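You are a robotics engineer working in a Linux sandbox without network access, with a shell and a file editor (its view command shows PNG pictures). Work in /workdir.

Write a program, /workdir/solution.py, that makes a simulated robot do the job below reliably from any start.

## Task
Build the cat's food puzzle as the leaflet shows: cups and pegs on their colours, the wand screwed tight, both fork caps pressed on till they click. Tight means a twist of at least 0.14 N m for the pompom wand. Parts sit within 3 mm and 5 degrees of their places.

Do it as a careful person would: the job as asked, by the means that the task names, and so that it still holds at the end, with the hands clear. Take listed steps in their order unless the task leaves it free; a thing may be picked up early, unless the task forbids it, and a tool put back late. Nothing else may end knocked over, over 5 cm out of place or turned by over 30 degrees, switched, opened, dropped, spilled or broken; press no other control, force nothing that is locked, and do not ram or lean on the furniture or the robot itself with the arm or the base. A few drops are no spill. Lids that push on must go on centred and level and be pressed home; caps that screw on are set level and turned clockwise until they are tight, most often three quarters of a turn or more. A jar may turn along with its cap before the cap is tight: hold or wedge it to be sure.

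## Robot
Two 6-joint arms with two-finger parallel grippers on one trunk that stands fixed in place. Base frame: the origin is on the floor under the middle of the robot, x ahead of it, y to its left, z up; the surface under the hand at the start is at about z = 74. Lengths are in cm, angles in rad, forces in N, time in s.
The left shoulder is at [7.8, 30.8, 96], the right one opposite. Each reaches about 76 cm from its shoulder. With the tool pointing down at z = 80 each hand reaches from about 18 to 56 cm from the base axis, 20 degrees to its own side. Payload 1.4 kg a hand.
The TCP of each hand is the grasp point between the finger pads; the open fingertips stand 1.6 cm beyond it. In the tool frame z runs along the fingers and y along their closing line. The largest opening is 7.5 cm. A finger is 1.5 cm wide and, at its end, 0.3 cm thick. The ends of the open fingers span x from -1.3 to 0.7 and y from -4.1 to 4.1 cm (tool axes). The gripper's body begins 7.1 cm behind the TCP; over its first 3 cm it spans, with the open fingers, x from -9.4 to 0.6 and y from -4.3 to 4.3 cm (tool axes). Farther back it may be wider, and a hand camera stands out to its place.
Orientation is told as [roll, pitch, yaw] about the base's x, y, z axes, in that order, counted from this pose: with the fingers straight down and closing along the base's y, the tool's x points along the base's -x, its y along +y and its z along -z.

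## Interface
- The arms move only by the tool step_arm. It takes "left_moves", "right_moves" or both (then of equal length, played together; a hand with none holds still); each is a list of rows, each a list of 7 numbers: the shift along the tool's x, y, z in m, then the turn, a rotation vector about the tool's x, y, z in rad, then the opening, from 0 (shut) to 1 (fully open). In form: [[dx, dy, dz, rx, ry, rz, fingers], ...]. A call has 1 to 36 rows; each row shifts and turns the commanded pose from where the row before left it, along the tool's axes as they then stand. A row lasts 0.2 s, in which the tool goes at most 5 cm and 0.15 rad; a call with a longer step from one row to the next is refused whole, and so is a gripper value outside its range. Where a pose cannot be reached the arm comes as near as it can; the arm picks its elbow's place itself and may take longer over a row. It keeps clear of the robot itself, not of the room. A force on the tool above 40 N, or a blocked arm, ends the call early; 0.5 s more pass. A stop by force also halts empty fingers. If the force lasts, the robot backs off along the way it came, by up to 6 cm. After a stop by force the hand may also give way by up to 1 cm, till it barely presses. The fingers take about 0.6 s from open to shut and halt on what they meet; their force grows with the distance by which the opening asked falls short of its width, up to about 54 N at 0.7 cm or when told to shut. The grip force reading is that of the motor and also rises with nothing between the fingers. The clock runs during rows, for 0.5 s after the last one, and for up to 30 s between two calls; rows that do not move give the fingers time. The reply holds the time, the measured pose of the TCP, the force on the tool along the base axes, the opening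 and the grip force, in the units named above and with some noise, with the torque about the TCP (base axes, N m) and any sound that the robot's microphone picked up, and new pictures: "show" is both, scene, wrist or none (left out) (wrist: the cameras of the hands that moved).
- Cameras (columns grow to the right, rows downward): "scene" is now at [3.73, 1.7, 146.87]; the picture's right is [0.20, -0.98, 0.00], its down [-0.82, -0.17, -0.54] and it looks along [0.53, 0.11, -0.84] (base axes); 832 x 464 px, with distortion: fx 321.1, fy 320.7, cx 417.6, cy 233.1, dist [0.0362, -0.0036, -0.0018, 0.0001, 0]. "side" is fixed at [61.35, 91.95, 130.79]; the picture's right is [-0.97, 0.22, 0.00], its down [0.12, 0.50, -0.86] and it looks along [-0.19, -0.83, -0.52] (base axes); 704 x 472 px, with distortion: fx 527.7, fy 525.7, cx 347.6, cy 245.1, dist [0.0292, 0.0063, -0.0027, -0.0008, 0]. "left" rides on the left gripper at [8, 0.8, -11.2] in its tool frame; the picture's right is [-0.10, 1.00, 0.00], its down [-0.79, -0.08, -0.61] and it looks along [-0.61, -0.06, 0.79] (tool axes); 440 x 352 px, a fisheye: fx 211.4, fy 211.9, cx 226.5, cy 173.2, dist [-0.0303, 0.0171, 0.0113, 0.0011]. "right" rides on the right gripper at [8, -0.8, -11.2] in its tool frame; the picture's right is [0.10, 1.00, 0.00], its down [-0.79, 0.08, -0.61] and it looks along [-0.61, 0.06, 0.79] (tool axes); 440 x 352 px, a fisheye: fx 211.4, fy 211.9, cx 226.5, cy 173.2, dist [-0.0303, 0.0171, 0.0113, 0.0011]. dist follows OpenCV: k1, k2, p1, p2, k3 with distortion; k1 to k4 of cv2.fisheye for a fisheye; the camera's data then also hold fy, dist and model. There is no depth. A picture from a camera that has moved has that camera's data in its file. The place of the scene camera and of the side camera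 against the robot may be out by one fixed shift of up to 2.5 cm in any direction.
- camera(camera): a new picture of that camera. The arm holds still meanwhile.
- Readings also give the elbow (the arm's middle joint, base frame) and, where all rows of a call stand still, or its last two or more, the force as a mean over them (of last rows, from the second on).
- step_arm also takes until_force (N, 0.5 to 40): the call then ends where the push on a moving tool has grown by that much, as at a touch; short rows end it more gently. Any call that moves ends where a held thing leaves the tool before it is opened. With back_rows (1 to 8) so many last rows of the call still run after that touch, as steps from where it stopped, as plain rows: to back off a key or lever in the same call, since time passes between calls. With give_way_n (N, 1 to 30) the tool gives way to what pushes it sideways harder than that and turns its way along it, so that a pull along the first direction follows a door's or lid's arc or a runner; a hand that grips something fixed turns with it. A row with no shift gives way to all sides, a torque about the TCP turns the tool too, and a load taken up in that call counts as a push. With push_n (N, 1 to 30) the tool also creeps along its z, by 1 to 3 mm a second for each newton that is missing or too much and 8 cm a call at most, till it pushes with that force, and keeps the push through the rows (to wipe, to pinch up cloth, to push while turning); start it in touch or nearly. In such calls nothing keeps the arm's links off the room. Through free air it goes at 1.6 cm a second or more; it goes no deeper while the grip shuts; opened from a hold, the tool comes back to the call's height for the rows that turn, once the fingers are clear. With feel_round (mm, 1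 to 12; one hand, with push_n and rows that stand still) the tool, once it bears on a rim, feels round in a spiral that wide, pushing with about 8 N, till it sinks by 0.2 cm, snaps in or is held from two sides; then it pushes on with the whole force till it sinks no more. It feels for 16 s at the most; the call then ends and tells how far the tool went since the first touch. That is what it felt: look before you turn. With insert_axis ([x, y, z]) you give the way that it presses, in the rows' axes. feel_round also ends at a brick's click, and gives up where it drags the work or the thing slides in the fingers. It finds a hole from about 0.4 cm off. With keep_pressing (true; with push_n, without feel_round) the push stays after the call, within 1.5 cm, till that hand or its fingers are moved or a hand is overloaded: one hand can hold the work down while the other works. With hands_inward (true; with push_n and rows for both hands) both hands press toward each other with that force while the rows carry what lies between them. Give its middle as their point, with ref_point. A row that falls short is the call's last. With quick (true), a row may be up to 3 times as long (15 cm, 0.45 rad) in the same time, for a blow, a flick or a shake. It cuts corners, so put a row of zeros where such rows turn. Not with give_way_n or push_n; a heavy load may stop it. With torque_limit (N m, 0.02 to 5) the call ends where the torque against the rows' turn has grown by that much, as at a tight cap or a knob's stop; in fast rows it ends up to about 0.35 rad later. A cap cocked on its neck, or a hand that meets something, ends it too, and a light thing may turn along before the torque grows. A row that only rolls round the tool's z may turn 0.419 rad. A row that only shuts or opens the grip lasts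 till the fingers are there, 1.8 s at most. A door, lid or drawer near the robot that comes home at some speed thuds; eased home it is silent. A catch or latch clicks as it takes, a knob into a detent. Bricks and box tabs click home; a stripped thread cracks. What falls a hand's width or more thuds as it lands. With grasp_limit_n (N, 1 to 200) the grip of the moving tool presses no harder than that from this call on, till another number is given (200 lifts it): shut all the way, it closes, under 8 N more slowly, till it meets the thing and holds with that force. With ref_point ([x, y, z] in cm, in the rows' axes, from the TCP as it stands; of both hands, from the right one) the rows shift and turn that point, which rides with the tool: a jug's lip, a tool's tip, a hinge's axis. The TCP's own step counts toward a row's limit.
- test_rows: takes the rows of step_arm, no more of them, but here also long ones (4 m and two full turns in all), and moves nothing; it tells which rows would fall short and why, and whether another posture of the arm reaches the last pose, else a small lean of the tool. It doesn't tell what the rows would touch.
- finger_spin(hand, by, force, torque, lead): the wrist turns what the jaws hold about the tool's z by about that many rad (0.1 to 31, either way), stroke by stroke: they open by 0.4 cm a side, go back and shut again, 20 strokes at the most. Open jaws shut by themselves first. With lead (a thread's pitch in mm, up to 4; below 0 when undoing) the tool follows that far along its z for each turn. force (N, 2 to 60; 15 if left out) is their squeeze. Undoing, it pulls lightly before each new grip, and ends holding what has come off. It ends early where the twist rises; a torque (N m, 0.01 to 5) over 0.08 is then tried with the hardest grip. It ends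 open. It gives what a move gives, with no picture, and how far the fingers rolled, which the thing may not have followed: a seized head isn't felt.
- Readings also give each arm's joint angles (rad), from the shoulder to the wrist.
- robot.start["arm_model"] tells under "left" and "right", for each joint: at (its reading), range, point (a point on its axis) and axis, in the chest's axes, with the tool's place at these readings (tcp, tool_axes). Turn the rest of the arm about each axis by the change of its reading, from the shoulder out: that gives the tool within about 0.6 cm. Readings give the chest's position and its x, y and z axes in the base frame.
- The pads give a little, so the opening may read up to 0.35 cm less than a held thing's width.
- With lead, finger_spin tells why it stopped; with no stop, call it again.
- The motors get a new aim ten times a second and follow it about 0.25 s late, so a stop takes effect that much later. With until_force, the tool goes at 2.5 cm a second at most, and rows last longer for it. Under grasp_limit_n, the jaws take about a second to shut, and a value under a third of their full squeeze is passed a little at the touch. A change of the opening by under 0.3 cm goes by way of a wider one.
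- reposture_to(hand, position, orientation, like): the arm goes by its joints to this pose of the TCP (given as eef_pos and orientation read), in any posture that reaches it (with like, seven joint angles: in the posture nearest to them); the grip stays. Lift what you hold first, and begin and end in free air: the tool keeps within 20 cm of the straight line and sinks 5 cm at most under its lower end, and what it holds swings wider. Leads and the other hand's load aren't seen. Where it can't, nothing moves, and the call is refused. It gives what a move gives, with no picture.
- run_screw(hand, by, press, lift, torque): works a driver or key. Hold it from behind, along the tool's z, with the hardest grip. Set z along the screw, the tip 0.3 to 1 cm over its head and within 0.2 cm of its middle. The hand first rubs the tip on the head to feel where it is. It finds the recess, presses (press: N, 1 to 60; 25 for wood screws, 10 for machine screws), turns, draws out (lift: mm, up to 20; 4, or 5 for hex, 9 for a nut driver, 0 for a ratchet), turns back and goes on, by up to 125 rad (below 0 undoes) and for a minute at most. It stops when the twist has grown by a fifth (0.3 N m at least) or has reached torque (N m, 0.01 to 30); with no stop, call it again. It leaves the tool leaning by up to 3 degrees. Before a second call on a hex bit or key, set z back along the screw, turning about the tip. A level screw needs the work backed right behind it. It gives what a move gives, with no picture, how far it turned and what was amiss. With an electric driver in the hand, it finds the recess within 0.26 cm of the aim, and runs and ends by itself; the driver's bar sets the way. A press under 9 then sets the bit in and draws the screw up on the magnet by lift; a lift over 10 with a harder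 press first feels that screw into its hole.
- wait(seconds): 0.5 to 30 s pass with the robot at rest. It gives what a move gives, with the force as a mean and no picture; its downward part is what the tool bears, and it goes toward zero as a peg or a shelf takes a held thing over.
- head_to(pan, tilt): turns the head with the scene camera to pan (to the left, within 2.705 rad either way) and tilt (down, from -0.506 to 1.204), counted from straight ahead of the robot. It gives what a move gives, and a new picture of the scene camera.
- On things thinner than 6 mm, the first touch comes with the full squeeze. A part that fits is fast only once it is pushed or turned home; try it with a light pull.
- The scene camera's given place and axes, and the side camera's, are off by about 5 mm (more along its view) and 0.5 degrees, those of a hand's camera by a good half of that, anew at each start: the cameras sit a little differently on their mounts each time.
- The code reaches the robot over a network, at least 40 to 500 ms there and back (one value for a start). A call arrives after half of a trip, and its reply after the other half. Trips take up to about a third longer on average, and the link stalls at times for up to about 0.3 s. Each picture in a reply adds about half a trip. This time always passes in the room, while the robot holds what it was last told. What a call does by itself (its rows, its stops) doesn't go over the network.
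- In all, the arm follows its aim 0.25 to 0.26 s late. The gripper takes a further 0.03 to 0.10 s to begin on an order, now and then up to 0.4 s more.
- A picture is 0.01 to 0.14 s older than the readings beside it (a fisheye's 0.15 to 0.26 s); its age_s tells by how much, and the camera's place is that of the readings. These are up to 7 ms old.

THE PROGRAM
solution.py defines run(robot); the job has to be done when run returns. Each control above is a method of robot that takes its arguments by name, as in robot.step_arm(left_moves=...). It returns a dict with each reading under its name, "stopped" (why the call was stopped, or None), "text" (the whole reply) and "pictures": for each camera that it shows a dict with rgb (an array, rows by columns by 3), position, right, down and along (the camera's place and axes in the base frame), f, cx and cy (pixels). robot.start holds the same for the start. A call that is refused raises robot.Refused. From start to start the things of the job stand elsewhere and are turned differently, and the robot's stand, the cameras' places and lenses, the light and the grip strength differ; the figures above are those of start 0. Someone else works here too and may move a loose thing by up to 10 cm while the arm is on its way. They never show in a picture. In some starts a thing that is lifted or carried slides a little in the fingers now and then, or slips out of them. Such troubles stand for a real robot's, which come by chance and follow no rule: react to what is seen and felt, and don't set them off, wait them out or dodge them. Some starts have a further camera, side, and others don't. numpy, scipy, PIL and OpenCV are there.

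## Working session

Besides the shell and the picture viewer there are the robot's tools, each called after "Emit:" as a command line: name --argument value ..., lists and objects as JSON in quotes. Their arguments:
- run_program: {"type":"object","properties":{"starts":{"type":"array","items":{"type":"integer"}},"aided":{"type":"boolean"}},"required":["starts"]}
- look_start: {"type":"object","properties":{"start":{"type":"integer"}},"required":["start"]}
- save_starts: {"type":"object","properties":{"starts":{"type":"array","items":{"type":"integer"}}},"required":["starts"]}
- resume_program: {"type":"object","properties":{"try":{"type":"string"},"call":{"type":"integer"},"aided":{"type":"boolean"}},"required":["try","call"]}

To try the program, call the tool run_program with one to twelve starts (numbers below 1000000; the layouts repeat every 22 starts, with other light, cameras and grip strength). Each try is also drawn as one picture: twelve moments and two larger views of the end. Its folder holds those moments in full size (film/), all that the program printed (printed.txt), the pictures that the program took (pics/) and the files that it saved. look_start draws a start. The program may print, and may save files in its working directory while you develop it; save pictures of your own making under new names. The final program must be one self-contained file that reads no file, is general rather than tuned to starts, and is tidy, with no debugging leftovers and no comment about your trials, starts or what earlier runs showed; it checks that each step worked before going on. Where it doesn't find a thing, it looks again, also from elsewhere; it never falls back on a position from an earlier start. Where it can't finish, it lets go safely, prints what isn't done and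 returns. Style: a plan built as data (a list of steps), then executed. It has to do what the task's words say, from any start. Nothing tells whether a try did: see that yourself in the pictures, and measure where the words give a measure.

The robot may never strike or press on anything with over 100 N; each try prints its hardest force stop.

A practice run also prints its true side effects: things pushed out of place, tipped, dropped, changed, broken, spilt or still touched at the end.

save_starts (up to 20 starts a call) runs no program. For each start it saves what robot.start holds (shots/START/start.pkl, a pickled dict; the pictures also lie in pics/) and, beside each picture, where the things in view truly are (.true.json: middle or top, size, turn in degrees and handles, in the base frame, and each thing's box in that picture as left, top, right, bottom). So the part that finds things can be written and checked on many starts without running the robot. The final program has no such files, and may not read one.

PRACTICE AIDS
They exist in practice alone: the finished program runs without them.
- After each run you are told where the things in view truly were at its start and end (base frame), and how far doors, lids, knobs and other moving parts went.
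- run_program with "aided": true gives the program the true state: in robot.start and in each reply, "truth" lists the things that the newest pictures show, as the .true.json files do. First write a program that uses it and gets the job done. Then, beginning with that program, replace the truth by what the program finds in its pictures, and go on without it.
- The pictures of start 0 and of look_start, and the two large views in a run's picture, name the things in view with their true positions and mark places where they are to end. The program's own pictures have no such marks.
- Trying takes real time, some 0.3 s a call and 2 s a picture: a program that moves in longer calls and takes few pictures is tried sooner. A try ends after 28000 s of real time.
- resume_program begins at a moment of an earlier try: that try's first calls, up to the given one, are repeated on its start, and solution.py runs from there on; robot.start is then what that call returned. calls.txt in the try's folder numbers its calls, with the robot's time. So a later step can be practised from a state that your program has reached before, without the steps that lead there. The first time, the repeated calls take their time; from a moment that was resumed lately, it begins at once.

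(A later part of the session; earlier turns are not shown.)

```bash
cd /workdir && cat src/f_plan.py
```

```text
# ----------------------------------------------------------------------------- grasps and routes

PLINTH = Thing("plinth", Shape([box((-20, 16.5), 44, (TABLE, 85.6), spacing=9)]), "robot", np.eye(4), True)
TIP, OPEN, LET_GO = 1.6, 7.5, 0.9
SLENDER = ("wand", "fork", "fence", "short peg", "tall peg")


@functools.cache
def hand_balls(side, width):
    """The hand as balls (x, y, z, radius) in the tool's frame."""
    balls = []
    for z in np.arange(TIP - 0.1, -5.3, -0.5):
        thick = np.interp(-z, (-1.6, 0.5, 2.5, 4.4, 5.3), (0.3, 0.6, 1.3, 2.1, 2.9))
        back = np.interp(-z, (-1.6, 0.5, 2.5, 4.4, 5.3), (-0.6, -2.2, -3.8, -6.2, -7.4))
        r = min(0.3, thick / 4)
        balls += [(x, s * (width / 2 + y), z, r) for x in np.linspace(back + r, 0.65 - r, round(1.8 - 1.3 * back))
                  for y in (r, thick - r) for s in (-1, 1)]
    for z, half in ((-5.8, max(4.3, width / 2 + 3)), (-6.7, max(4.3, width / 2 + 3)), (-7.8, 4.3), (-9.4, 4.3)):
        balls += [(x, y, z, 0.5) for x in np.linspace(-8.9, 0.15, 11) for y in np.linspace(0.5 - half, half - 0.5, 10)
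                  if z > -6 or abs(y) > half - 0.6 or abs(x + 4.4) > 4.4]
    balls += [(-4.4, 0, z, 3.5) for z in (-11, -13.5, -16, -19)] + [(x, 0, -19.5, 4.0) for x in (-7.5, -10)]
    balls += [(x, 0.1 * x * SIDE[side], -12.5, 1.1) for x in (0, 1.7, 3.4, 5.1, 6.5)]
    camera = pose(ry(-0.66), (8.8, 0.8 * SIDE[side], -12.2))
    balls += [(*apply(camera, corner), 0.75) for corner in itertools.product((-0.7, 0.7), repeat=3)]
    return np.array(balls, float)


def placed(balls, T):
    return np.c_[apply(T, balls[:, :3]), balls[:, 3]]


def arm_balls(side, T):
    _, elbow, wrist = forward(side, joints(side, T)[0])
    return np.array([(*(wrist + (elbow - wrist) * t), 4.5) for t in (0, 0.15, 0.3, 0.5)])


def clearance(balls, things, most=2.5):
    """The least gap between the balls and the things or the table."""
    gap = min(most, (balls[:, 2] - balls[:, 3]).min() - TABLE)
    low, high = (balls[:, :3] - balls[:, 3:]).min(0), (balls[:, :3] + balls[:, 3:]).max(0)
    for thing in things:
        middle, within = thing.middle, thing.shape.radius + most
        if norm(middle - np.clip(middle, low, high)) < within:
            near = balls[np.linalg.norm(balls[:, :3] - middle, axis=1) - balls[:, 3] < within]
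            if len(near):
                gap = min(gap, (thing.shape.distance(apply(inv(thing.T), near[:, :3])) - near[:, 3]).min())
    return gap


@dataclass(eq=False)
class Grasp:
    """The tool's pose in a part's frame, the width that it holds, how much wider it opens, and what speaks against it.

    across is the part's direction that the shutting fingers bring into line with theirs."""
    G: np.ndarray
    width: float
    play: float
    cost: float = 0.0
    across: np.ndarray = None


def grasps_for(kind):
    def fan(yaw, point, width, play, cost=0.0, tilts=(-30, -15, 0, 10, 20, 30, 37, 44, 50, 55, 60), back=0.5, spin=0, skew=0):
        """Grasps round one closing line. The point lies between the pads, by back nearer to their ends than the TCP."""
        across = rx(np.clip(spin, -30, 30) * DEG) @ tool_axes(yaw * DEG)[:, 1]
        return [Grasp(pose(rx(spin * DEG) @ tool_axes((yaw + skew) * DEG, t * DEG), point) @ at(0, 0, -back), width, play, cost, across)
                for t in tilts]

    def at_tips(point, width, play, tilts=(44, 50, 54, 57, 60, 63)):
        return fan(0, point, width, play, 1.2, tilts, 1.1)

    def when_lying(z, width, tilts=(45, 52, 60, 70, 80, 90, 105, 120)):
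        """The fingertips end just short of the table."""
        outs = [(s * t, s * (TIP * math.sin(t * DEG) + 0.6 * abs(math.cos(t * DEG)) - 0.6)) for t in tilts for s in (-1, 1)]
        return [g for t, out in outs for g in fan(0, (-out, 0, z), width, 1.2, 0.5, (t,), 0)]

    if kind == "wand":
        return fan(0, (0, 0, 11.5), 2.7, 1.8, tilts=(0, 10, 20, 30, 37, 44, 50, 55, 60), back=0.1)
    if kind == "fork":
        return fan(90, (0, 0, 4.7), 1.0, 1.6, 0.2) + fan(0, (0, 0, 5.4), 3.6, 1.4) + fan(0, (0, 0, 6.6), 3.6, 1.2, 0.6)
    if kind == "fence":
        return [g for y in (0, -2.2, 2.2) for g in fan(90, (0, y, 2.9), 0.6, 1.4, 0.3 * abs(y))]
    if kind == "cup":
        return fan(0, (0, 0, 2.7), 4.1, 1.2)
    if kind == "lid":
        return fan(0, (0, 0, 2.5), 1.45, 1.6) + at_tips((0, 0, 2.7), 1.45, 1.6)
    if kind == "cap":
        askew = [g for skew in (-25, 0, 25) for g in fan(90, (0, -1.1, 1.1), 1.6, 2.4, 2.0, (44, 50, 54), 1.0, skew=skew)]
        return fan(0, (0, 0, 1.7), 4.2, 1.2) + fan(90, (0, 0, 1.4), 1.6, 1.4, 0.3) + askew
    if kind == "drum":
        tilts = (-15, 0, 15, 30, 40, 48, 55)
        level = [g for x in (0, -2.6) for g in fan(0, (x, 0, 0), 4.9, 1.6, 0.3 * abs(x), tilts)]
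        return level + [g for x in (0, -2.6) for spin in (-37, -30, 30, 37)
                        for g in fan(0, (x, 0, 0), 4.5, 1.2, 0.3 * abs(x) + 0.1 * abs(spin) - 2.5, tilts, 1.3, spin)]
    z = 3.3 if kind == "short peg" else 5.2
    return fan(0, (0, 0, z), 1.6, 1.4, back=0.2) + at_tips((0, 0, z + 0.5), 1.6, 1.6) + when_lying(z, 1.6)


GRASPS = {kind: grasps_for(kind) for kind in RESTS}


@dataclass(eq=False)
class Seat:
    """A place for a part: its pose on the carrier (none: in the room) and how far it sinks on its way in.

    via holds the shifts and turns, in the seat's own frame, that the part goes through besides; it comes in at the first."""
    local: np.ndarray
    carrier: Thing = None
    depth: float = 0.0
    cost: float = 0.0
    via: tuple = ()

    @property
    def T(self):
        return self.local if self.carrier is None else self.carrier.T @ self.local

    def entry(self, turn):
        return self.T @ self.via[0] @ turn if self.via else raised(self.T @ turn, self.depth + 0.35)


def symmetries(kind, T):
    """The turns that leave a part at this pose as good as it is."""
    if kind in ROUND:
        return np.array([at(0, 0, 0, k * 10 * DEG) for k in range(36)])
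    spins = range(-70, 71, 7) if kind == "drum" and T[2, 3] > TABLE + 6 else (0,)
    return np.array([pose(rz(yaw) @ rx(spin * DEG)) for yaw in (0, math.pi) for spin in spins])


class Choice:
    """The ways in which one hand can hold a part at one seat with given grasps. Obstacles are looked at only on demand."""

    def __init__(self, world, side, kind, seat, grasps, things):
        self.side, self.kind, self.grasps, self.things = side, kind, grasps, things + [PLINTH]
        self.offsets, self.play = world.errors(side)[:6], LET_GO if seat.depth else OPEN
        self.variants = seat.T @ symmetries(kind, seat.T)
        self.tools = self.variants[None] @ np.array([g.G for g in grasps])[:, None]
        self.via = [seat.T @ M @ inv(seat.T) for M in seat.via]
        self.strain = self.strains(np.eye(4))
        self.hindrance = np.full(self.strain.shape, np.nan)

    def strains(self, move):
        """How awkward each way is for the arm if the seat is first moved like this."""
        tools = move @ self.tools
        spare = np.min([room(self.side, move @ M @ self.tools, self.offsets) for M in [np.eye(4), at(0, 0, 4.5)] + self.via], 0)
        lean, slant = np.arccos(np.clip(-tools[..., 2, 2], -1, 1)), abs(tools[..., 2, 1])
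        askew = joints(self.side, tools)[0][..., 4:] - (math.pi / 2, 0)
        strain = 4 * np.exp(-np.maximum(spare, 0) / 1.2) + 0.6 * lean**2 + 0.1 * np.sum(askew**2, -1) + slant
        return np.where((spare > 0.2) & (slant < (0.9 if self.kind == "drum" else 0.2)), strain, np.inf)

    def bounds(self):
        return (self.strain + np.nan_to_num(self.hindrance, posinf=np.inf)).min(1)

    def best(self, extra=0.0, strain=None):
        """The least cost, given an extra cost for each grasp, with the indices of its grasp and its variant."""
        strain = (self.strain if strain is None else strain) + np.reshape(extra, (-1, 1))
        while True:
            costs = strain + np.nan_to_num(self.hindrance, posinf=np.inf)
            g, s = np.unravel_index(costs.argmin(), costs.shape)
            if np.isinf(costs[g, s]) or not np.isnan(self.hindrance[g, s]):
                return costs[g, s], g, s
            grasp, tool = self.grasps[g], self.tools[g, s]
            hand = placed(hand_balls(self.side, round(grasp.width + min(grasp.play, self.play), 1)), tool)
            shut = placed(hand_balls(self.side, round(grasp.width, 1)), tool)
            if np.isfinite(self.strain[g, s]):
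                hand = np.vstack([hand, arm_balls(self.side, tool)])
            swept = [hand + (0, 0, h, 0) for h in (0, 1.5, 3.5, 6)] + [placed(shut, M) for M in self.via]
            gap = clearance(np.vstack(swept), self.things, 1.2)
            self.hindrance[g, s] = 3 * math.exp(-gap / 0.3) if gap > 0.08 else np.inf

    def variant(self, g):
        return self.variants[self.best(np.where(np.arange(len(self.grasps)) == g, 0, np.inf))[2]]


def resting_places(world, part, on_board=True):
    """Where a part can be put down on its way: free holes and slots, and free parts of the table."""
    others = world.things(without=[part])
    seats = [Seat(T, world.holder, HOLDER_TOP - T[2, 3], 1.0) for T in HOLDER_PLACES.get(part.kind.replace("short", "tall"), ())]
    if "peg" in part.kind and on_board:
        seats += [Seat(at(*p, BOARD_TOP - 1.1), world.board, 1.1, 1.0) for holes in PEG_HOLES.values() for p in holes]
    if part.kind == "fork" and on_board:
        seats += [Seat(at(*p, BOARD_TOP - 1.2), world.board, 1.2, 1.0) for p in FORK_SLOTS]
    seats = [s for s in seats if all(norm(t.T[:3, 3] - s.T[:3, 3]) > 1.5 for t in world.parts if t.T is not None)]
    spots = np.array([(x, y, TABLE + 1) for x in range(27, 62, 3) for y in range(-42, 52, 3)], float)
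    gaps = np.min([t.shape.distance(apply(inv(t.T), spots)) for t in others], 0) - min(part.shape.radius, 5.5)
    rests = RESTS[part.kind] if "peg" in part.kind and not upright(part.T) else RESTS[part.kind][:1]
    taken = []
    for i in np.argsort(abs(spots[:, 1]) - 5 * np.minimum(gaps, 4)):
        if gaps[i] > 1.5 and all(norm(spots[i] - p) > 8 for p in taken) and len(taken) < 16:
            taken.append(spots[i])
            for rest in rests:
                topples = upright(rest) and part.kind in SLENDER
                yaws = (0,) if part.kind in ROUND and upright(rest) else range(0, 180 if upright(rest) else 360, 30)
                seats += [Seat(at(*spots[i, :2], 0, yaw * DEG) @ rest, cost=1.0 + 3 * topples + 3 / gaps[i]) for yaw in yaws]
    return seats


@dataclass
class Leg:
    """One carry: the hand, its grasp, the turn of the part's frame that the grasp refers to, and where the part goes."""
    side: str
    grasp: Grasp
    turn: np.ndarray
    seat: Seat


def route(world, part, goal, shunned=(), carries=(1, 2, 3), on_board=True):
    """The cheapest way to bring a part to its seat in so many carries: its cost and its legs."""
    grasps, things = GRASPS[part.kind], world.things(without=[part])
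    seats, choices = [Seat(part.T), goal], []
    penalty = np.array([[g.cost + 2 * shunned.count((side, g)) for g in grasps] for side in SIDE]).ravel()
    best = (np.inf, [])
    for count in carries:
        if best[0] < 3.0 * count - 1:
            break
        if count > 1 and len(seats) == 2:
            seats += resting_places(world, part, on_board)
        choices += [[Choice(world, side, part.kind, seat, grasps, things) for side in SIDE] for seat in seats[len(choices):]]
        table = np.array([np.concatenate([c.bounds() for c in pair]) for pair in choices])
        stay = np.array([np.inf, np.inf] + [seat.cost for seat in seats[2:]])
        while True:
            first, last = (table + table[0] + penalty).min(1) + stay, (table + table[1] + penalty).min(1) + stay
            if count == 1:
                stops = []
            elif count == 2:
                stops = [np.argmin(first + last - np.where(np.isinf(stay), 0, stay))]
            else:
                a, b = np.argsort(first)[:30], np.argsort(last)[:30]
                middle = (table[a, None] + table[b] + penalty).min(2)
                i, j = np.unravel_index((first[a, None] + last[b] + middle).argmin(), middle.shape)
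                stops = [a[i], b[j]]
            path, total, legs, before = [0, *stops, 1], stay[stops].sum(), [], table.copy()
            for start, end in zip(path, path[1:]):
                costs = before[start] + before[end] + penalty
                total += costs.min()
                hand, g = divmod(costs.argmin(), len(grasps))
                for node in (end, start):
                    variant = choices[node][hand].variant(g)
                    table[node, costs.argmin()] = choices[node][hand].bounds()[g]
                legs.append(Leg(list(SIDE)[hand], grasps[g], inv(seats[start].T) @ variant, seats[end]))
            if total >= best[0]:
                break
            if np.array_equal(table, before):
                best = (total, legs)
                break
    return best


# ----------------------------------------------------------------------------- where the board should lie

BOARD_GYRATION = 10.5
PINCHES = [Seat(at(u, -9.6, BOARD_TOP + 0.15, math.pi)) for u, _ in CUP_WELLS.values()]
PINCH_GRASPS = [Grasp(pose(tool_axes(0, t * DEG)) @ at(0, 0, -0.5), 1.8, 1.8) for t in (0, 10, 20, 30)]


def dragged(T, point, shift, steps=8):
    """The poses that a sliding board goes through when one of its points is pulled straight by shift."""
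    way = [T]
    for _ in range(steps):
        lever, d = way[-1][:3, :3] @ point * (1, 1, 0), np.r_[shift / steps, 0]
        turn = np.cross(lever, d) / (BOARD_GYRATION**2 + lever @ lever)
        way.append(shifted(turned(way[-1], turn, apply(way[-1], point)), d))
    return way


def sweeps_clear(world, way):
    """Whether the board can slide through these poses without meeting anything."""
    board = world.board
    others = [t for t in world.things(without=[board]) + [PLINTH] if t.carrier is not board]
    corners = np.concatenate([apply(t.T, s.points[::3]) for t in others for s in t.shape.solids])
    corners = corners[corners[:, 2] < TABLE + BOARD_TOP] * (1, 1, 0) + (0, 0, TABLE - 1)
    gaps = [np.max(abs(apply(inv(T), corners)[:, :2]) - (16, 10.5), 1) for T in way]
    edges = np.concatenate([apply(T, board.shape.corners) for T in way])
    return edges[:, 0].min() > 20 and np.all(np.array(gaps) > np.minimum(gaps[0] - 0.15, np.linspace(0.8, 1.8, len(way))[:, None]))


def best_drag(world, jobs):
    """How to drag the board so that the jobs, each a part's kind with its alternative seats, get easier.

    Returns the hand, the tool's pose in the board's frame and the board's way, or nothing if it had best stay."""
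    board, things, rows = world.board, [world.board], []
    for kind, seats in jobs:
        grasps = GRASPS[kind]
        fetch = np.min([[Choice(world, side, kind, Seat(p.T), grasps, []).bounds() for side in SIDE] for p in world.parts if p.kind == kind], 0)
        extra = np.minimum(fetch - fetch.min(), 4.0 if kind in ("fence", "wand") else 1.0) if np.isfinite(fetch.min()) else np.zeros(fetch.shape)
        rows.append([(Choice(world, side, kind, seat, grasps, things), e + [g.cost for g in grasps]) for side, e in zip(SIDE, extra) for seat in seats])
        things = things + [Thing(kind, SHAPES[kind], "wood", seats[0].T)]

    def burden(T):
        move = T @ inv(board.T)
        return sum(min(15, *(choice.best(extra, choice.strains(move))[0] for choice, extra in row)) ** 1.3 for row in rows)

    options = [(burden(board.T) - 2.5, None)]
    for pinch in PINCHES:
        for length, direction in itertools.product((3, 5, 7.5, 10, 13), circle(1, 12)):
            way = dragged(board.T, pinch.local[:3, 3], length * direction)
            if sweeps_clear(world, way):
                moved = between(board.T, way[-1])
                options.append((burden(way[-1]) + 0.3 * norm(moved[3:]) + 0.05 * abs(moved[2]) / DEG, (pinch, way)))
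    for _, drag in sorted(options, key=lambda entry: entry[0]):
        if drag is None:
            break
        pinch, way = drag
        via = [inv(board.T @ pinch.local) @ T @ pinch.local for T in way[2::2]]
        seat, near = Seat(pinch.local, board, via=via), world.things(without=[board])
        choices = [Choice(world, side, "board", seat, PINCH_GRASPS, near) for side in SIDE]
        (cost, g, s), choice = min(((c.best(), c) for c in choices), key=lambda entry: entry[0][0])
        if cost < 3.5:
            return choice.side, inv(board.T) @ choice.tools[g, s], way
```

```bash
cd /workdir && cat src/g_arm.py src/h_cell.py
```

```text
# ----------------------------------------------------------------------------- arms

JOINT_PLAY = np.array([0.12, 0.05, 0.05, 0.06, 0.08, 0.08]) * DEG
SQUEEZE = {"cup": 28, "lid": 30, "drum": 35, "wand": 42}
FULL_SQUEEZE = 200


class Trouble(Exception):
    """A move did not go as it should."""


class Changed(Trouble):
    """Things are not as they were when the move was planned, but it is known how they are."""


def line_of(A, B, shift, turn):
    """Poses from A, which is left out, to B, in steps no longer than these."""
    twist = between(A, B)
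    n = max(1, math.ceil(norm(twist[3:]) / shift), math.ceil(norm(twist[:3]) / turn))
    return [nudged(A, twist * (i + 1) / n) for i in range(n)]


class Arm:
    """One arm with its gripper and camera. Its methods take and give true poses; aim and told are in the robot's own terms.

    held is the part in the fingers, grip its pose in the tool's frame, and taken that pose as it was after the last slide."""

    def __init__(self, robot, world, side):
        self.robot, self.world, self.side = robot, world, side
        self.heard, self.bias, self.adrift = "", np.zeros(6), False
        self.note(robot.start)
        self.aim, self.opening = self.told, self.width
        self.held, self.grip, self.taken = None, None, None
        self.camera = pose(rot(rotvec((inv(self.told) @ View(robot.start["pictures"][side]).given)[:3, :3])), (8, 0.8 * SIDE[side], -11.1))
        self.park = pose(tool_axes(45 * DEG * SIDE[side]), (22, 50 * SIDE[side], 99))

    def note(self, reply):
        self.reply = reply
        self.told = pose(Rotation.from_euler("xyz", reply[self.side + "_orientation"]).as_matrix() @ DOWN, reply[self.side + "_eef_pos"])
        self.q = np.delete(reply[self.side + "_joint angles"], 2)
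        self.width = reply[self.side + "_grip_width"]
        self.force, self.torque = np.array(reply[self.side + "_force"]), np.array(reply[self.side + "_wrist_torque"])
        self.heard += str(reply.get("heard") or "")

    def mount(self, x=None):
        return nudged(self.camera, self.world.errors(self.side, x)[10:])

    def tool(self, x=None):
        """Where the tool is, by the readings."""
        return forward(self.side, sagged(self.q, self.world.errors(self.side, x)))[0] @ inv(forward(self.side, self.q)[0]) @ self.told

    def where(self):
        """Where the tool is, by the readings and the last picture."""
        return nudged(self.tool(), self.bias)

    def load(self):
        return self.where() @ self.grip

    def target(self):
        """Where the tool is told to be."""
        return forward(self.side, sagged(joints(self.side, self.aim)[0], self.world.errors(self.side)))[0]

    def lag(self):
        return (self.target() - self.tool())[:3, 3]

    def order(self, T):
        q = true = joints(self.side, T)[0]
        for _ in range(3):
            q = q + true - sagged(q, self.world.errors(self.side))
        return forward(self.side, np.clip(q, JOINT_RANGE[:, 0] + (0, 0, FOREARM_BEND, 0, 0, 0), JOINT_RANGE[:, 1]))[0]

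    def room(self, T):
        return room(self.side, T, self.world.errors(self.side)[:6])

    def move(self, *poses, opening=None, still=0, pace=3.5, look=False, **options):
        """Goes through the poses in straight lines, pace cm a row, then stands still. Returns why it was stopped, if it was."""
        self.opening = self.opening if opening is None else opening
        fingers, start, aims = float(np.clip(self.opening / OPEN, 0, 1)), self.target(), [self.aim]
        for end in poses:
            for T in line_of(start, end, pace, pace / 30):
                aims += line_of(aims[-1], self.order(T), 4.8, 0.14)
            start = end
        aims += [aims[-1]] * (still + 2 * look)
        steps = [inv(a) @ b for a, b in zip(aims, aims[1:])]
        rows = [[*(step[:3, 3] / 100).tolist(), *rotvec(step[:3, :3]).tolist(), fingers] for step in steps]
        for i in range(0, len(rows), 36):
            last = i + 36 >= len(rows)
            self.note(self.robot.step_arm(**{self.side + "_moves": rows[i:i + 36]}, show="wrist" if look and last else "none", **options))
            self.aim = aims[-1] if last else aims[i + 36]
            if self.reply["stopped"]:
                self.aim, self.adrift = self.told, True
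                break
        if self.held is not None and self.opening == 0 and self.width < 0.25:
            part, self.held = self.held, None
            self.world.lose(part, self.tool() @ self.grip)
            raise Trouble(f"the {part.kind} slipped out of the fingers")
        return self.reply["stopped"]

    def shift(self, d, pace=0.3, **options):
        return self.move(shifted(self.target(), d), pace=pace, **options)

    def settle(self, T, within=0.07):
        """Brings the tool, or the part that it holds, to a pose by the readings: soft joints stop a little short of their aim."""
        frame = np.eye(4) if self.held is None else self.grip
        for _ in range(5):
            miss = between(self.where() @ frame, T)
            if norm(miss[3:5]) < within and abs(miss[5]) < 0.15 and norm(miss[:3]) < 1.0 * DEG:
                break
            aim = nudged(self.target() @ frame, miss * (1.0 if norm(miss[3:]) > 0.5 else 0.85))
            if norm((aim - T)[:3, 3]) > 1.2 + self.adrift or self.move(aim @ inv(frame), pace=0.8):
                break

    def bear_down(self, lag, over=None):
        """Lowers the held part until the tool trails its aim by lag, all the while steering it over a pose."""
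        free = self.lag()[2]
        for _ in range(9):
            spare = lag - (free - self.lag()[2])
            if spare < 0.15 or self.force[2] > 22 * lag:
                break
            aside = np.zeros(2) if over is None else np.clip(0.6 * (over - self.load())[:2, 3], -0.15, 0.15)
            if self.shift(np.r_[aside, -min(spare, 0.75)]):
                break

    def ease(self):
        """Takes the strain off the arm, without moving the tool."""
        self.move(nudged(self.tool(), 0.15 * between(self.tool(), self.target())), pace=1.0)

    def resync(self):
        """After a stop the robot's aim is known only roughly: sets it anew."""
        try:
            self.note(self.robot.reposture_to(hand=self.side, position=self.aim[:3, 3].tolist(), like=list(self.reply[self.side + "_joint angles"]),
                                              orientation=Rotation.from_matrix(self.aim[:3, :3] @ DOWN).as_euler("xyz").tolist()))
            self.adrift = False
        except self.robot.Refused:
            self.aim = self.told

    def surroundings(self, tool):
        """What the hand's camera may see, the hand and its load included."""
        if self.held is not None:
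            self.held.put(tool @ self.grip)
        return self.world.things() + gripper(tool, self.width)

    def look(self, base=None, search=False):
        """The hand camera's picture at this place, with its pose fitted to the board and the holder, and the tool's pose by it.

        A base that is named must show where it is thought to be, or near by."""
        if self.side not in (self.reply.get("pictures") or {}):
            self.move(look=True)
        world, view = self.world, View(self.reply["pictures"][self.side])
        J = slopes(lambda q: forward(self.side, q)[0] @ self.camera, self.q) * JOINT_PLAY
        wobble = J @ J.T + np.diag([5e-4] * 3 + [0.03] * 3) ** 2
        ahead = apply(self.tool(), (-3, 0, 4))
        anchors = sorted(world.bases, key=lambda t: (t is not base, t.shape.distance(apply(inv(t.T), ahead))))
        for slack in (0.02, 0.8):
            if base is not None:
                world.loosen(base, slack, slack / 16)
            view.good, shown = world.absorb(view, lambda x: self.tool(x) @ self.mount(x), wobble, anchors,
                                            self.surroundings(self.tool()), search or slack > 0.1)
            if base is None or view.good > 0.35 * shown or shown < 25:
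                break
        else:
            raise Trouble(f"the {base.kind} is not where it was")
        view.tool = view.T @ inv(self.mount())
        view.things = self.surroundings(view.tool)
        self.bias = between(self.tool(), view.tool)
        return view

    def look_at_fingers(self):
        """Learns from the open fingers how the camera sits on the hand."""
        view, tool = View(self.reply["pictures"][self.side]), self.tool()
        hand = gripper(tool, self.width, vague=False)
        self.world.absorb(view, lambda x: tool @ self.mount(x), np.diag([2e-4] * 3 + [0.01] * 3) ** 2, hand[:2], self.world.things() + hand, True)

    def look_at_load(self, view):
        """Measures how the held part sits in the fingers; it may have slid between the pads. Returns how well it shows."""
        part, R, tcp, found = self.held, view.tool[:3, :3], view.tool[:3, 3], []
        for slid, shift, turn in ((False, 0.12, 0.03), (True, 0.5, 0.2)):
            part.T = view.tool @ self.taken
            spread = block_diag(R * (0.008, turn, 0.008), R * (shift, 0.04, shift))
            if slid:
                twist = spread @ seek(view, outline(view, part, view.things), tcp, spread)[0]
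                part.T = shifted(turned(part.T, twist[:3], tcp), twist[3:])
            spread[3:] += np.cross(spread[:3].T, part.T[:3, 3] - tcp).T
            if part.kind == "drum":
                spread = np.c_[spread, np.r_[0.1 * part.T[:3, 0], 0, 0, 0]]
            fit([view], part, view.things, spread, (4, 2.5, 2))
            found.append((shown_well(view, part, view.things) - 0.1 * slid, slid, part.T))
        score, slid, part.T = max(found, key=lambda entry: entry[0])
        self.grip = inv(view.tool) @ part.T
        if slid:
            self.taken = self.grip
        return score

    def balls(self, T):
        balls = [placed(hand_balls(self.side, round(max(self.opening, self.width), 1)), T), arm_balls(self.side, T)]
        if self.held is not None:
            corners = self.held.shape.corners[::1 + len(self.held.shape.corners) // 50]
            balls.append(np.c_[apply(T @ self.grip, corners), np.full(len(corners), 0.3)])
        return np.vstack(balls)

    def obstacles(self):
        return self.world.things(without=[self.held]) + [PLINTH]

    def way_up(self, T, level):
        """Poses from T up to a level: straight up while the arm can, then from the shoulder."""
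        way = [T]
        while T[2, 3] < level - 0.1 and len(way) < 30:
            above = raised(T, min(2.0, level - T[2, 3]))
            T = above if self.room(above) > min(0.2, self.room(T)) else forward(self.side, joints(self.side, T)[0] - (0, 0.035, 0, 0, 0, 0))[0]
            way.append(T)
        return way

    def rise(self, h, **options):
        return self.move(*self.way_up(self.target(), self.target()[2, 3] + h)[1:], **{"pace": 1.0, **options})

    def travel(self, T, **options):
        """Goes to a pose by a way that is clear of all things."""
        things, ways = self.obstacles(), []
        if self.adrift and clearance(self.balls(self.target()), things) > 0.7:
            self.resync()
        start, self.bias = self.target(), np.zeros(6)
        for level in min(start[2, 3], T[2, 3]) + np.arange(0, 31, 3):
            up, down = self.way_up(start, level), self.way_up(T, level)
            a, b = joints(self.side, up[-1])[0], joints(self.side, down[-1])[0]
            across = [forward(self.side, q)[0] for q in np.linspace(a, b, 2 + int(abs(b - a).max() / 0.035))]
            gap = min(clearance(self.balls(P), things) for P in across)
            ways.append((gap, up[1:] + across[1::2][:-1] + down[::-1]))
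            if gap > 2.2:
                break
        gap, way = max(ways, key=lambda entry: entry[0])
        if gap < 0.5:
            raise Trouble("there is no clear way for the arm")
        if self.move(*way, **options):
            raise Trouble("the arm was stopped on its way")

    def viewpoint(self, point):
        """A pose from which the camera sees a point well, and its cost."""
        ahead, things, options = math.atan2(*(point - arm_base(self.side))[1::-1]), self.obstacles(), []
        for high, back, tilt, aside in itertools.product((11, 15, 19, 22), (9, 13, 18), (0, 15, 30), (0, -0.5, 0.5)):
            yaw = ahead + aside
            T = pose(tool_axes(yaw, tilt * DEG), (point[0] - back * math.cos(yaw), point[1] - back * math.sin(yaw), TABLE + high))
            eye = T @ self.camera
            options.append((norm(point - eye[:3, 3]) + 25 * abs(angle(point - eye[:3, 3], eye[:3, 2]) - 0.3) + 4 * abs(aside), T))
        for cost, T in sorted(options, key=lambda entry: entry[0]):
            eye = (T @ self.camera)[:3, 3]
            if self.room(T) > 1.5 and clearance(self.balls(T), things) > 2.2:
                if cast(eye, unit(point - eye)[None], things + gripper(T, self.width), 0.8)[0][0] > norm(point - eye) - 3:
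                    return cost, T
        return np.inf, None


# ----------------------------------------------------------------------------- looking round

KIT = ([("wand", "fork")] + [("fork", "fork")] * 2 + [("fence", "teal")] * 3 + [("tall peg", "orange")] * 3 + [("drum", "purple")]
       + [("cup", colour) for colour in CUP_WELLS] + [("lid", "white")] * 3 + [("cap", "black")] * 2 + [("short peg", "green")] * 2)
HEAD_POSES = [(0.15, 0.95), (0.5, 0.85), (-0.25, 0.85)]
SURE = 0.5


class Cell:
    """The robot with its two arms and what it knows of the table."""

    def __init__(self, robot):
        self.robot, self.world = robot, World()
        self.arms = {side: Arm(robot, self.world, side) for side in SIDE}
        self.shunned = []
        for kind, colour in KIT:
            part = Thing(kind, SHAPES[kind], colour)
            if kind in HOLDER_PLACES:
                part.carrier, part.local = self.world.holder, HOLDER_PLACES[kind][sum(p.kind == kind for p in self.world.parts)]
            self.world.parts.append(part)

    def loaded_arm(self):
        return next((arm for arm in self.arms.values() if arm.held is not None), None)

    def park(self, but=None):
        for arm in self.arms.values():
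            if arm is not but and norm(between(arm.target(), arm.park)[3:]) > 6:
                arm.travel(arm.park)
                arm.surroundings(arm.tool())

    def anchor(self, view, base):
        """Fits a head picture's pose to the board and the holder. Returns whether this one shows where it is thought to be."""
        world = self.world
        good, shown = world.absorb(view, lambda x: nudged(view.given, world.errors("head", x)), np.diag([1e-3] * 3 + [0.05] * 3) ** 2,
                                   sorted(world.bases, key=lambda t: t is not base), world.things(), True)
        return good > 0.35 * shown

    def head_view(self, pan, tilt):
        """A head picture with its pose. A base that doesn't show in its place is looked for anew."""
        world, view = self.world, View(self.robot.head_to(pan=pan, tilt=tilt)["pictures"]["scene"])
        for base in (world.board, world.holder):
            if base.T is None or not self.anchor(view, base):
                score, T = find_base(view, base, world.parts)
                if score > 0.3:
                    world.loosen(base, 1.5, 0.05, T)
                    self.anchor(view, base)
        return view

    def survey(self):
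        """Finds everything on the table, and learns the errors of arms and cameras."""
        world = self.world
        for arm in self.arms.values():
            arm.move(*arm.way_up(arm.target(), 98)[1:], opening=OPEN, still=1)
        self.park()
        for pan, tilt in HEAD_POSES:
            view = self.head_view(pan, tilt)
            if len(world.bases) == 2:
                break
        else:
            raise Trouble("the board or the holder is not to be seen")
        world.leaflet.T = find_leaflet(view, world.leaflet, world.things())[1]
        for arm in self.arms.values():
            self.calibrate(arm)
        view = self.head_view(*HEAD_POSES[0])
        world.leaflet.T = find_leaflet(view, world.leaflet, world.things())[1]
        self.find_missing(view)

    def calibrate(self, arm):
        """Looks at the board from several postures, high above everything."""
        s, base, middle = SIDE[arm.side], arm_base(arm.side), self.world.board.middle
        ahead = math.atan2(*(middle - base)[1::-1])
        own = np.array([36, 38 * s, 0])
        for tilt, yaw, back in ((20, ahead - 0.7 * s, 14), (0, ahead, 14), (40, ahead, 9), (20, ahead + 0.7 * s, 14),
                                (15, math.atan2(*(middle - own)[1::-1]), norm((middle - own)[:2]))):
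            T = pose(tool_axes(yaw, tilt * DEG), (middle[0] - back * math.cos(yaw), middle[1] - back * math.sin(yaw), 94))
            for _ in range(30):
                if arm.room(T) < 2:
                    T = shifted(T, unit(((30, 30 * s, 0) - T[:3, 3]) * (1, 1, 0)))
            arm.travel(T, look=True)
            arm.look_at_fingers()
            arm.look(self.world.board, search=True)
        arm.travel(arm.park)

    def close_view(self, point, base=None):
        """A picture of a place from near by, taken by a free hand; nothing if none can see it."""
        options = [(*arm.viewpoint(np.asarray(point, float)), arm) for arm in self.arms.values() if arm.held is None]
        _, T, arm = min(options, key=lambda entry: entry[0])
        if T is not None:
            self.park(but=arm)
            arm.travel(T, opening=OPEN, look=True)
            return arm.look(base, search=True)

    def find_missing(self, view):
        """Looks for the parts whose place isn't known: in a head picture, then from near by, then all over the table."""
        world, doubtful = self.world, []
        for part in [p for p in world.parts if p.T is None]:
            near = world.last_seen.get(part)
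            score, T = find_on_table(view, part, world.things(), near is not None, near)
            if score < SURE and near is not None:
                score, T = max((score, T), find_on_table(view, part, world.things(), True), key=lambda entry: entry[0])
            part.put(T if score > 0.2 else None)
            if score < SURE or near is not None or "peg" in part.kind:
                doubtful.append(part)
        for part in doubtful:
            self.search(part)

    def search(self, part):
        world = self.world
        leads = ([] if part.T is None else [part.middle]) + ([world.last_seen[part]] if part in world.last_seen else [])
        spots = [np.array([x, y]) for x in (32, 50, 66) for y in (-42, -18, 6, 30, 54)]
        spots.sort(key=lambda p: norm(p - (leads[-1][:2] if leads else (50, -30 if "peg" in part.kind else 50))))
        for point in leads + spots:
            view = self.close_view((*point[:2], TABLE + 1))
            if view is not None:
                score, T = find_on_table(view, part, view.things, True, point, 18)
                if score > 0.45:
                    return part.put(T)
        part.put(None)

    def review(self):
        """Parks the arms and looks whether the loose parts are still in their places."""
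        world = self.world
        self.park()
        view = self.head_view(*HEAD_POSES[0])
        for part in world.parts:
            if part.T is not None and part.carrier is None and all(part is not arm.held for arm in self.arms.values()):
                if len(outline(view, part, world.things()).points) > 12:
                    if best_pose(view, part, world.things(), [part.T], level_freedom(0.3, 0.03))[0] < 0.25:
                        world.lose(part, part.T)
        self.find_missing(view)
```

```bash
cd /workdir && cat src/i_skills.py src/j_main.py
```

```text
# ----------------------------------------------------------------------------- taking and putting


def headroom(part, tool):
    """How far the hand must rise from a grasp for the fingertips to be well above the part."""
    return max(2.0, apply(part.T, part.shape.corners)[:, 2].max() - tool[2, 3] + 1.7) + 1.0


def spot(world, view, part):
    """Finds a part anew in a picture from just above it."""
    was = part.T
    if part.carrier is not None:
        spread = level_freedom(0.05, 0.001 if part.kind in ROUND else 0.005)
    else:
        spread = level_freedom(0.7, 0.001 if part.kind in ROUND and upright(was) else 0.12)
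    score, T = best_pose(view, part, view.things, [was], spread, 300)
    if score < (0.35 if part.carrier is None else 0.15):
        score, T = find_on_table(view, part, view.things, True, was[:3, 3], 13)
        if score < SURE:
            world.lose(part, was)
            raise Trouble(f"the {part.kind} is not where it was")
        part.put(T)
        raise Changed(f"the {part.kind} lies elsewhere")
    part.put(T, part.carrier)
    moved = between(was, T)
    if norm(moved[3:]) > 1.0 or norm(moved[:3]) > 12 * DEG:
        raise Changed(f"the {part.kind} lies a little otherwise")


def gripped(tool, T, across):
    """The pose that a part takes as the fingers shut on it: its direction across comes into their line, its middle between them."""
    tcp, closing, d = tool[:3, 3], tool[:3, 1], T[:3, :3] @ across
    pivot = tcp - d * ((tcp - T[:3, 3]) @ d)
    return shifted(turned(T, aligning(d, closing), pivot), closing * ((tcp - pivot) @ closing))


def reach_down(arm, T):
    """Lowers the open fingers round something."""
    arm.settle(raised(T, arm.where()[2, 3] - T[2, 3]), 0.15)
    if arm.move(nudged(arm.target(), between(arm.where(), T)), pace=0.6, until_force=11):
        arm.rise(3)
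        raise Trouble("the fingers met something on their way down")
    arm.settle(T, 0.12)


def pick(cell, part, leg):
    arm, grasp = cell.arms[leg.side], leg.grasp
    G = leg.turn @ grasp.G
    cell.park(but=arm)
    arm.travel(raised(part.T @ G, headroom(part, part.T @ G)), opening=grasp.width + grasp.play, look=True)
    views = [arm.look(part.carrier, search=True)]
    spot(cell.world, views[0], part)
    cell.shunned.append((arm.side, grasp))
    reach_down(arm, part.T @ G)
    views.append(arm.look())
    loose = 1.0 if part.carrier is None else 0.25
    fit(views, part, views[1].things, np.diag([0, 0, 0.002 if part.kind in ROUND and upright(part.T) else 0.03, 0.25, 0.25, 0.12])[:, 2:] * loose)
    part.put(part.T, part.carrier)
    arm.settle(part.T @ G, 0.2)
    tool = arm.where()
    arm.move(opening=0, still=1, grasp_limit_n=SQUEEZE.get(part.kind, FULL_SQUEEZE))
    if not max(0.3, grasp.width - 0.85) < arm.width < grasp.width + 0.5:
        arm.move(opening=grasp.width + grasp.play, still=2)
        arm.rise(headroom(part, tool))
        cell.world.lose(part, part.T)
        raise Trouble(f"the fingers did not shut on the {part.kind}")
    tool = arm.where()
    arm.held = part
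    arm.grip = arm.taken = inv(tool) @ gripped(tool, part.T @ leg.turn, grasp.across) @ inv(leg.turn)
    part.put(arm.load())
    if arm.rise(3.2, pace=0.7):
        raise Trouble(f"the {part.kind} did not come free")
    cell.shunned.pop()


def hover(arm, seat, turn):
    """Brings the held part to where it enters its seat, by sight."""
    planned = arm.grip
    arm.travel(raised(seat.entry(turn), 2.0) @ inv(planned), look=True)
    for k in range(4):
        arm.look_at_load(arm.look(seat.carrier, search=k == 0))
        slide = between(planned, arm.grip)
        if norm(slide[3:]) > 1.5 or norm(slide[:3]) > 8 * DEG:
            raise Changed(f"the {arm.held.kind} slid in the fingers")
        miss = between(arm.load(), seat.entry(turn))
        if norm(miss[3:5]) < 0.08 and abs(miss[5]) < 0.25:
            return
        arm.settle(seat.entry(turn), 0.06)
        if seat.carrier is None or k and norm(miss[3:]) < 0.25:
            return


def off_seat(arm, seat, turn):
    """By a new picture: how high over its seat the held part is, how far aside, and by what angle it leans."""
    arm.look_at_load(arm.look(seat.carrier))
    miss = between(seat.T @ turn, arm.load())
    return miss[5], norm(miss[3:5]), norm(miss[:2])


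def let_go(world, arm, seat, turn):
    """Opens the fingers, withdraws them and looks whether the part has stayed."""
    part = arm.held
    arm.ease()
    arm.move(opening=arm.width + LET_GO + 0.1, still=2)
    T = seat.T @ turn
    if seat.carrier is None:
        T = shifted(T, (arm.load() - T)[:3, 3] * (1, 1, 0))
    arm.held = None
    part.put(T, seat.carrier)
    arm.rise(headroom(part, arm.where()), look=True)
    view = arm.look(seat.carrier)
    if not still_there(view, part):
        world.lose(part, T)
        raise Trouble(f"the {part.kind} did not stay in its place")


def still_there(view, part):
    """Whether a picture shows a part in its place. One of wood hardly shows against the board."""
    if len(outline(view, part, view.things).points) < 15:
        return True
    spread = np.diag([0.02, 0.02, 0.02, 0.1, 0.1, 0.1])
    return best_pose(view, part, view.things, [part.T], spread, 200)[0] > (0.08 if part.colour == "fork" else 0.2)


def set_down(arm, seat, turn):
    """Puts the held part on the table."""
    hover(arm, seat, turn)
    arm.bear_down(0.45)


def press_in(arm, seat, turn, proud=0.0):
    """Sinks the held part into its seat and presses it home, or to proud above that. If it catches on the rim, feels for the way in."""
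    kind = arm.held.kind
    for attempt in range(4):
        hover(arm, seat, turn)
        if attempt and kind not in ("wand", "drum"):
            arm.move(still=3, feel_round=2.5 + attempt, push_n=10, insert_axis=(-arm.aim[2, :3]).tolist())
        arm.bear_down(0.5 if kind in ("wand", "drum") else 0.8, seat.T @ turn)
        high, aside, lean = off_seat(arm, seat, turn)
        if -0.5 < high - proud < 0.25 and aside < 0.6 and lean < 7 * DEG:
            return
        arm.ease()
        arm.rise(seat.depth + 1.5, pace=0.6)
    raise Trouble(f"the {kind} does not go into its place")


# ----------------------------------------------------------------------------- the wand

TIGHT = 0.2
POMPOM = 11.5
NUT_RESTS = 0.3
WAND_WAY = (at(0, 0, 1.1), at(0, 0, 0, -25 * DEG), at(0, 0, 0, 25 * DEG))


def strokes(arm, foot, tools):
    """The longest clockwise swing round the wand that the arm has room for, given poses of the tool on the pompom."""
    things = [t for t in arm.obstacles() if t.kind != "wand"]
    swings = []
    for tool in tools:
        ends = []
        for sense in (1, -1):
            way = [turned(tool, sense * a * DEG * UP, foot) for a in range(0, 71, 5)]
            ends.append(list(itertools.takewhile(lambda T: arm.room(T) > 1.0 and clearance(arm.balls(T), things) > 1.0, way)))
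        swings.append(ends[0][:0:-1] + [tool] + ends[1][1:])
    return max(swings, key=len)


def screw_on(arm, seat, turn):
    """Sets the wand's nut on the stud and turns it stroke by stroke until the twist is high enough."""
    press_in(arm, seat, turn, NUT_RESTS)
    wand, foot, tool = arm.held, seat.T[:3, 3], arm.where()
    arm.ease()
    tool = shifted(tool, (foot - apply(arm.load(), (0, 0, POMPOM))) * (1, 1, 0))
    stroke = strokes(arm, foot, [tool])
    stroke = stroke[next(i for i, T in enumerate(stroke) if T is tool):]
    yaw = math.atan2(*(foot - arm_base(arm.side))[1::-1])
    full = strokes(arm, foot, [pose(tool_axes(yaw, t * DEG), foot + (POMPOM + 0.25) * UP) for t in (20, 30, 10, 38, 45, 52)])
    idle = []
    for _ in range(60):
        stopped = arm.move(*stroke, still=2, torque_limit=TIGHT)
        twist = arm.torque[2] - (np.median(idle) if idle else 0.0)
        if not stopped and twist < 0.1:
            idle.append(arm.torque[2])
        elif tighten(arm, foot, arm.torque[2] - twist):
            arm.grip = arm.taken = inv(arm.where()) @ seat.T @ turn
            return
        arm.ease()
        arm.move(opening=4.4, still=1)
        arm.held = None
        wand.put(seat.T @ turn, seat.carrier)
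        nearest = min(range(len(full)), key=lambda i: norm(between(arm.target(), full[i])[:3]))
        stroke = full
        if arm.move(*full[nearest::-1]):
            raise Trouble("the hand was stopped at the wand")
        arm.settle(full[0], 0.15)
        arm.move(opening=0, still=1, grasp_limit_n=SQUEEZE["wand"])
        if arm.width < 2.0:
            arm.move(opening=4.4, still=1)
            arm.rise(4)
            arm.world.lose(wand, wand.T)
            raise Trouble("the wand did not stay on its stud")
        arm.held = wand
        arm.grip = arm.taken = inv(arm.where()) @ wand.T
    raise Trouble("the wand does not get tight")


def tighten(arm, foot, idle):
    """Turns on by small steps, at last with the hardest grip. Returns whether the twist stayed high."""
    twists = []
    for k in range(14):
        arm.move(turned(arm.target(), -2.5 * DEG * UP, foot), still=3, grasp_limit_n=SQUEEZE["wand"] if k < 8 else FULL_SQUEEZE)
        twists.append(arm.torque[2] - idle)
        if k >= 2 and min(twists[-3:]) > 0.9 * TIGHT:
            return True
        if k >= 5 and max(twists[-3:]) < 0.07:
            break
    return False


# ----------------------------------------------------------------------------- the caps

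CAP_SINKS = 0.55
POCKET_CORNER, FORK_CORNER = np.array([0.56, 1.87, 0]), np.array([0.5, 1.8, CAP_SINKS])


def hook(corner, out, high):
    """A cap's pose against its seat when it dips one corner of its pocket, so far outside the fork's corner and above it."""
    R = ry(corner[0] * 12 * DEG) @ rx(-corner[1] * 6 * DEG)
    return pose(R, (FORK_CORNER + (out, out, high)) * (*corner, 1) - R @ (POCKET_CORNER * (*corner, 1)))


def cap_ways(outward):
    return [(hook((outward, end), 0.4, 0.25), hook((outward, end), 0.15, -0.25)) for end in (-1, 1)]


def clip_on(arm, seat, turn):
    """Hooks a corner of the cap's pocket over the fork, draws it snug, levels the cap and presses it on until it clicks."""
    corner = np.sign(seat.via[0][:2, 3])
    for _ in range(4):
        hover(arm, seat, turn)
        arm.heard, axes, free = "", seat.T[:3, :3], arm.lag()
        arm.bear_down(0.45)
        for _ in range(8):
            lag = (arm.lag() - free) @ axes
            pull = -corner * (0.35, 0.3) * (-corner * lag[:2] < (0.7, 0.5))
            if not pull.any():
                break
            arm.shift(axes @ np.r_[pull, np.clip(-0.3 - lag[2], -0.25, 0.25)])
        aim = arm.target() @ arm.grip
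        aim = turned(aim, between(seat.entry(turn), seat.T @ turn)[:3], apply(aim @ inv(turn), POCKET_CORNER * (*corner, 1)))
        arm.move(raised(aim, -0.15) @ inv(arm.grip), pace=1.0)
        arm.shift(np.r_[(seat.T - aim)[:2, 3] + free[:2], -0.15])
        for _ in range(7):
            if arm.force[2] > (12 if arm.heard else 19):
                break
            arm.shift(np.r_[np.clip(0.7 * (seat.T - arm.load())[:2, 3], -0.3, 0.3), -0.3], still=2)
        high, aside, lean = off_seat(arm, seat, turn)
        if "snap" in arm.heard or "click" in arm.heard:
            return
        if abs(high) < 0.15 and aside < 0.5 and lean < 5 * DEG:
            return
        arm.ease()
        arm.rise(2.5, pace=0.6)
    raise Trouble("the cap does not click on")


# ----------------------------------------------------------------------------- the board


def drag_board(cell, side, pinch, way):
    """Pinches the board's wall at a cup well and draws the board along a way."""
    world, arm = cell.world, cell.arms[side]
    cell.park(but=arm)
    arm.travel(raised(world.board.T @ pinch, 3.5), opening=3.6, look=True)
    arm.look(world.board, search=True)
    reach_down(arm, world.board.T @ pinch)
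    arm.move(opening=0, still=1, grasp_limit_n=FULL_SQUEEZE)
    tools, done = [T @ pinch for T in way], 0
    for _ in range(16):
        here = arm.where()[:3, 3]
        done = min(range(len(tools)), key=lambda i: norm(tools[i][:3, 3] - here))
        left = tools[-1][:3, 3] - here
        if norm(left[:2]) < 0.5 or norm(arm.lag()) > 9 or not 1.3 < arm.width < 2.4:
            break
        step = left * min(1.0, 2.0 / norm(left))
        if arm.move(pose(tools[min(done + 2, len(tools) - 1)][:3, :3], arm.target()[:3, 3] + step), pace=0.6):
            break
    arm.ease()
    arm.move(opening=3.6, still=2)
    world.loosen(world.board, 0.7, 0.08, shifted(way[done], (arm.where() - tools[done])[:3, 3] * (1, 1, 0)))
    arm.rise(5)
    cell.close_view(world.board.middle, world.board)


# ----------------------------------------------------------------------------- the plan


@dataclass(eq=False)
class Place:
    """Where a part belongs on the board, how deep it goes in there, and the ways it may come in."""
    kind: str
    local: np.ndarray
    depth: float
    ways: tuple = ((),)
    colour: str = None

    def seats(self, board):
        return [Seat(self.local, board, self.depth, via=way) for way in self.ways]

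    def takes(self, part):
        return part.kind == self.kind and self.colour in (None, part.colour)


@dataclass
class Step:
    """One step of the leaflet, with the skill that fastens its parts and the steps that it builds on."""
    name: str
    fasten: object
    places: list
    needs: tuple = ()


SUNK = BOARD_TOP - 1.2
PLAN = [
    Step("wand", screw_on, [Place("wand", at(*STUD, BOARD_TOP), 0.7, [WAND_WAY])]),
    Step("forks", press_in, [Place("fork", at(*p, SUNK), 1.2) for p in FORK_SLOTS[::-1]]),
    Step("drum", press_in, [Place("drum", at(*np.mean(FORK_SLOTS, 0), SUNK + 5.95), 1.9)], ("forks",)),
    Step("caps", clip_on, [Place("cap", at(*p, SUNK + 7.4 - CAP_SINKS), CAP_SINKS, cap_ways(outward))
                           for p, outward in zip(FORK_SLOTS, (-1, 1))], ("drum",)),
    Step("pegs", press_in, [Place(kind, at(*p, BOARD_TOP - 1.1), 1.1)
                            for kind, colour in (("short peg", "green"), ("tall peg", "orange")) for p in PEG_HOLES[colour]]),
    Step("fences", press_in, [Place("fence", at(*p, SUNK), 1.2) for p in FENCE_SLOTS]),
    Step("cups", press_in, [Place("cup", at(*p, SUNK), 1.2, colour=colour) for colour, p in CUP_WELLS.items()]),
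    Step("lids", press_in, [Place("lid", at(*p, SUNK + 2.3), 0.7) for p in CUP_WELLS.values()], ("cups",)),
]


def open_places(world, step):
    return [place for place in step.places if all(part.fitted is not place for part in world.parts)]


def bring_board_near(cell):
    """Draws the empty board to where the arms can work on it, if it doesn't lie there."""
    world = cell.world
    jobs = [(place.kind, place.seats(world.board)) for step in PLAN for place in step.places
            if place.kind in ("wand", "fork", "drum", "cap", "fence")]
    for _ in range(3):
        drag = best_drag(world, jobs)
        if drag is None:
            break
        try:
            drag_board(cell, *drag)
        except Trouble as trouble:
            recover(cell, trouble)


def cramped_first(world, places):
    """The places in the order to fill them: first those that would be hard to get at once the others are filled."""
    def cramp(place):
        others = [Thing(p.kind, SHAPES[p.kind], "wood", world.board.T @ p.local) for p in places if p is not place]
        grasps, things = GRASPS[place.kind], [t for t in world.things() if t.carrier is not None or t not in world.parts] + others
        return min(Choice(world, side, place.kind, seat, grasps, things).best([g.cost for g in grasps])[0]
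                   for side in SIDE for seat in place.seats(world.board))

    return sorted(places, key=lambda place: -max(2.0, cramp(place))) if len(places) > 1 else places


def next_carry(cell, places):
    """Chooses a place, a part for it and the first leg of its way there."""
    world, options = cell.world, [(np.inf, None, None, None)]
    for place in cramped_first(world, places):
        pairs = [(part, seat) for part in world.parts if place.takes(part) and not part.fitted and part.T is not None
                 for seat in place.seats(world.board)]
        for carries in ((1,), (1, 2, 3)):
            for part, seat in pairs:
                cost, legs = route(world, part, seat, cell.shunned, carries)
                if legs:
                    options.append((cost, place, part, legs[0]))
            if min(cost for cost, *_ in options) < (3.0 if len(carries) == 1 else 9.0):
                return min(options, key=lambda entry: entry[0])[1:]
    return min(options, key=lambda entry: entry[0])[1:]


def destination(world, arm, wishes):
    """The seat, and the part's turn in it, for the part as it sits in the fingers: from the first list of seats that has a fit one."""
    part, grasp = arm.held, Grasp(inv(arm.grip), arm.width, LET_GO)
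    for seats in wishes:
        options = [(np.inf, None, None)]
        for seat in seats():
            choice = Choice(world, arm.side, part.kind, seat, [grasp], world.things(without=[part]))
            cost, _, s = choice.best()
            options.append((cost + seat.cost, seat, inv(seat.T) @ choice.variants[s]))
        cost, seat, turn = min(options, key=lambda entry: entry[0])
        if np.isfinite(cost):
            return seat, turn
    raise Trouble(f"there is nowhere to put the {part.kind}")


def put_away(world, arm, wishes=()):
    seat, turn = destination(world, arm, [*wishes, lambda: resting_places(world, arm.held)])
    (set_down if seat.carrier is None else press_in)(arm, seat, turn)
    let_go(world, arm, seat, turn)


def recover(cell, trouble):
    """Draws the hands back and takes stock."""
    print("trouble:", trouble)
    if not isinstance(trouble, Changed):
        for arm in cell.arms.values():
            if clearance(arm.balls(arm.target()), arm.obstacles()) < 1.0:
                arm.rise(4)
        cell.review()


def carry_out(cell, step):
    """Brings the step's parts to their places, one carry after the other."""
    world, place, leg, mishaps = cell.world, None, None, 0
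    for _ in range(12 * len(step.places)):
        arm, places = cell.loaded_arm(), open_places(world, step)
        if not places or mishaps > 6:
            break
        try:
            if arm is None:
                place, part, leg = next_carry(cell, places)
                if leg is None:
                    raise Trouble(f"no way to get at a part for the {step.name}")
                pick(cell, part, leg)
            elif leg.seat.local is not place.local:
                put_away(world, arm, [lambda: [leg.seat]])
            else:
                part = arm.held
                seat, turn = destination(world, arm, [lambda: place.seats(world.board), lambda: resting_places(world, part)])
                if seat.local is not place.local:
                    leg.seat = seat
                    continue
                step.fasten(arm, seat, turn)
                let_go(world, arm, seat, turn)
                part.fitted, mishaps, cell.shunned = place, 0, []
        except Trouble as trouble:
            mishaps += 1
            recover(cell, trouble)
    if cell.loaded_arm() is not None:
        put_away(world, cell.loaded_arm())


def build(cell):
    for step in PLAN:
        if not any(open_places(cell.world, other) for other in PLAN if other.name in step.needs):
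            carry_out(cell, step)


def run(robot):
    cell = Cell(robot)
    try:
        cell.survey()
        bring_board_near(cell)
        build(cell)
        cell.park()
    except (Trouble, robot.Refused) as trouble:
        print("giving up:", trouble)
    missing = [step.name for step in PLAN if open_places(cell.world, step)]
    print("not done: " + ", ".join(missing) if missing else "the puzzle is built")
```

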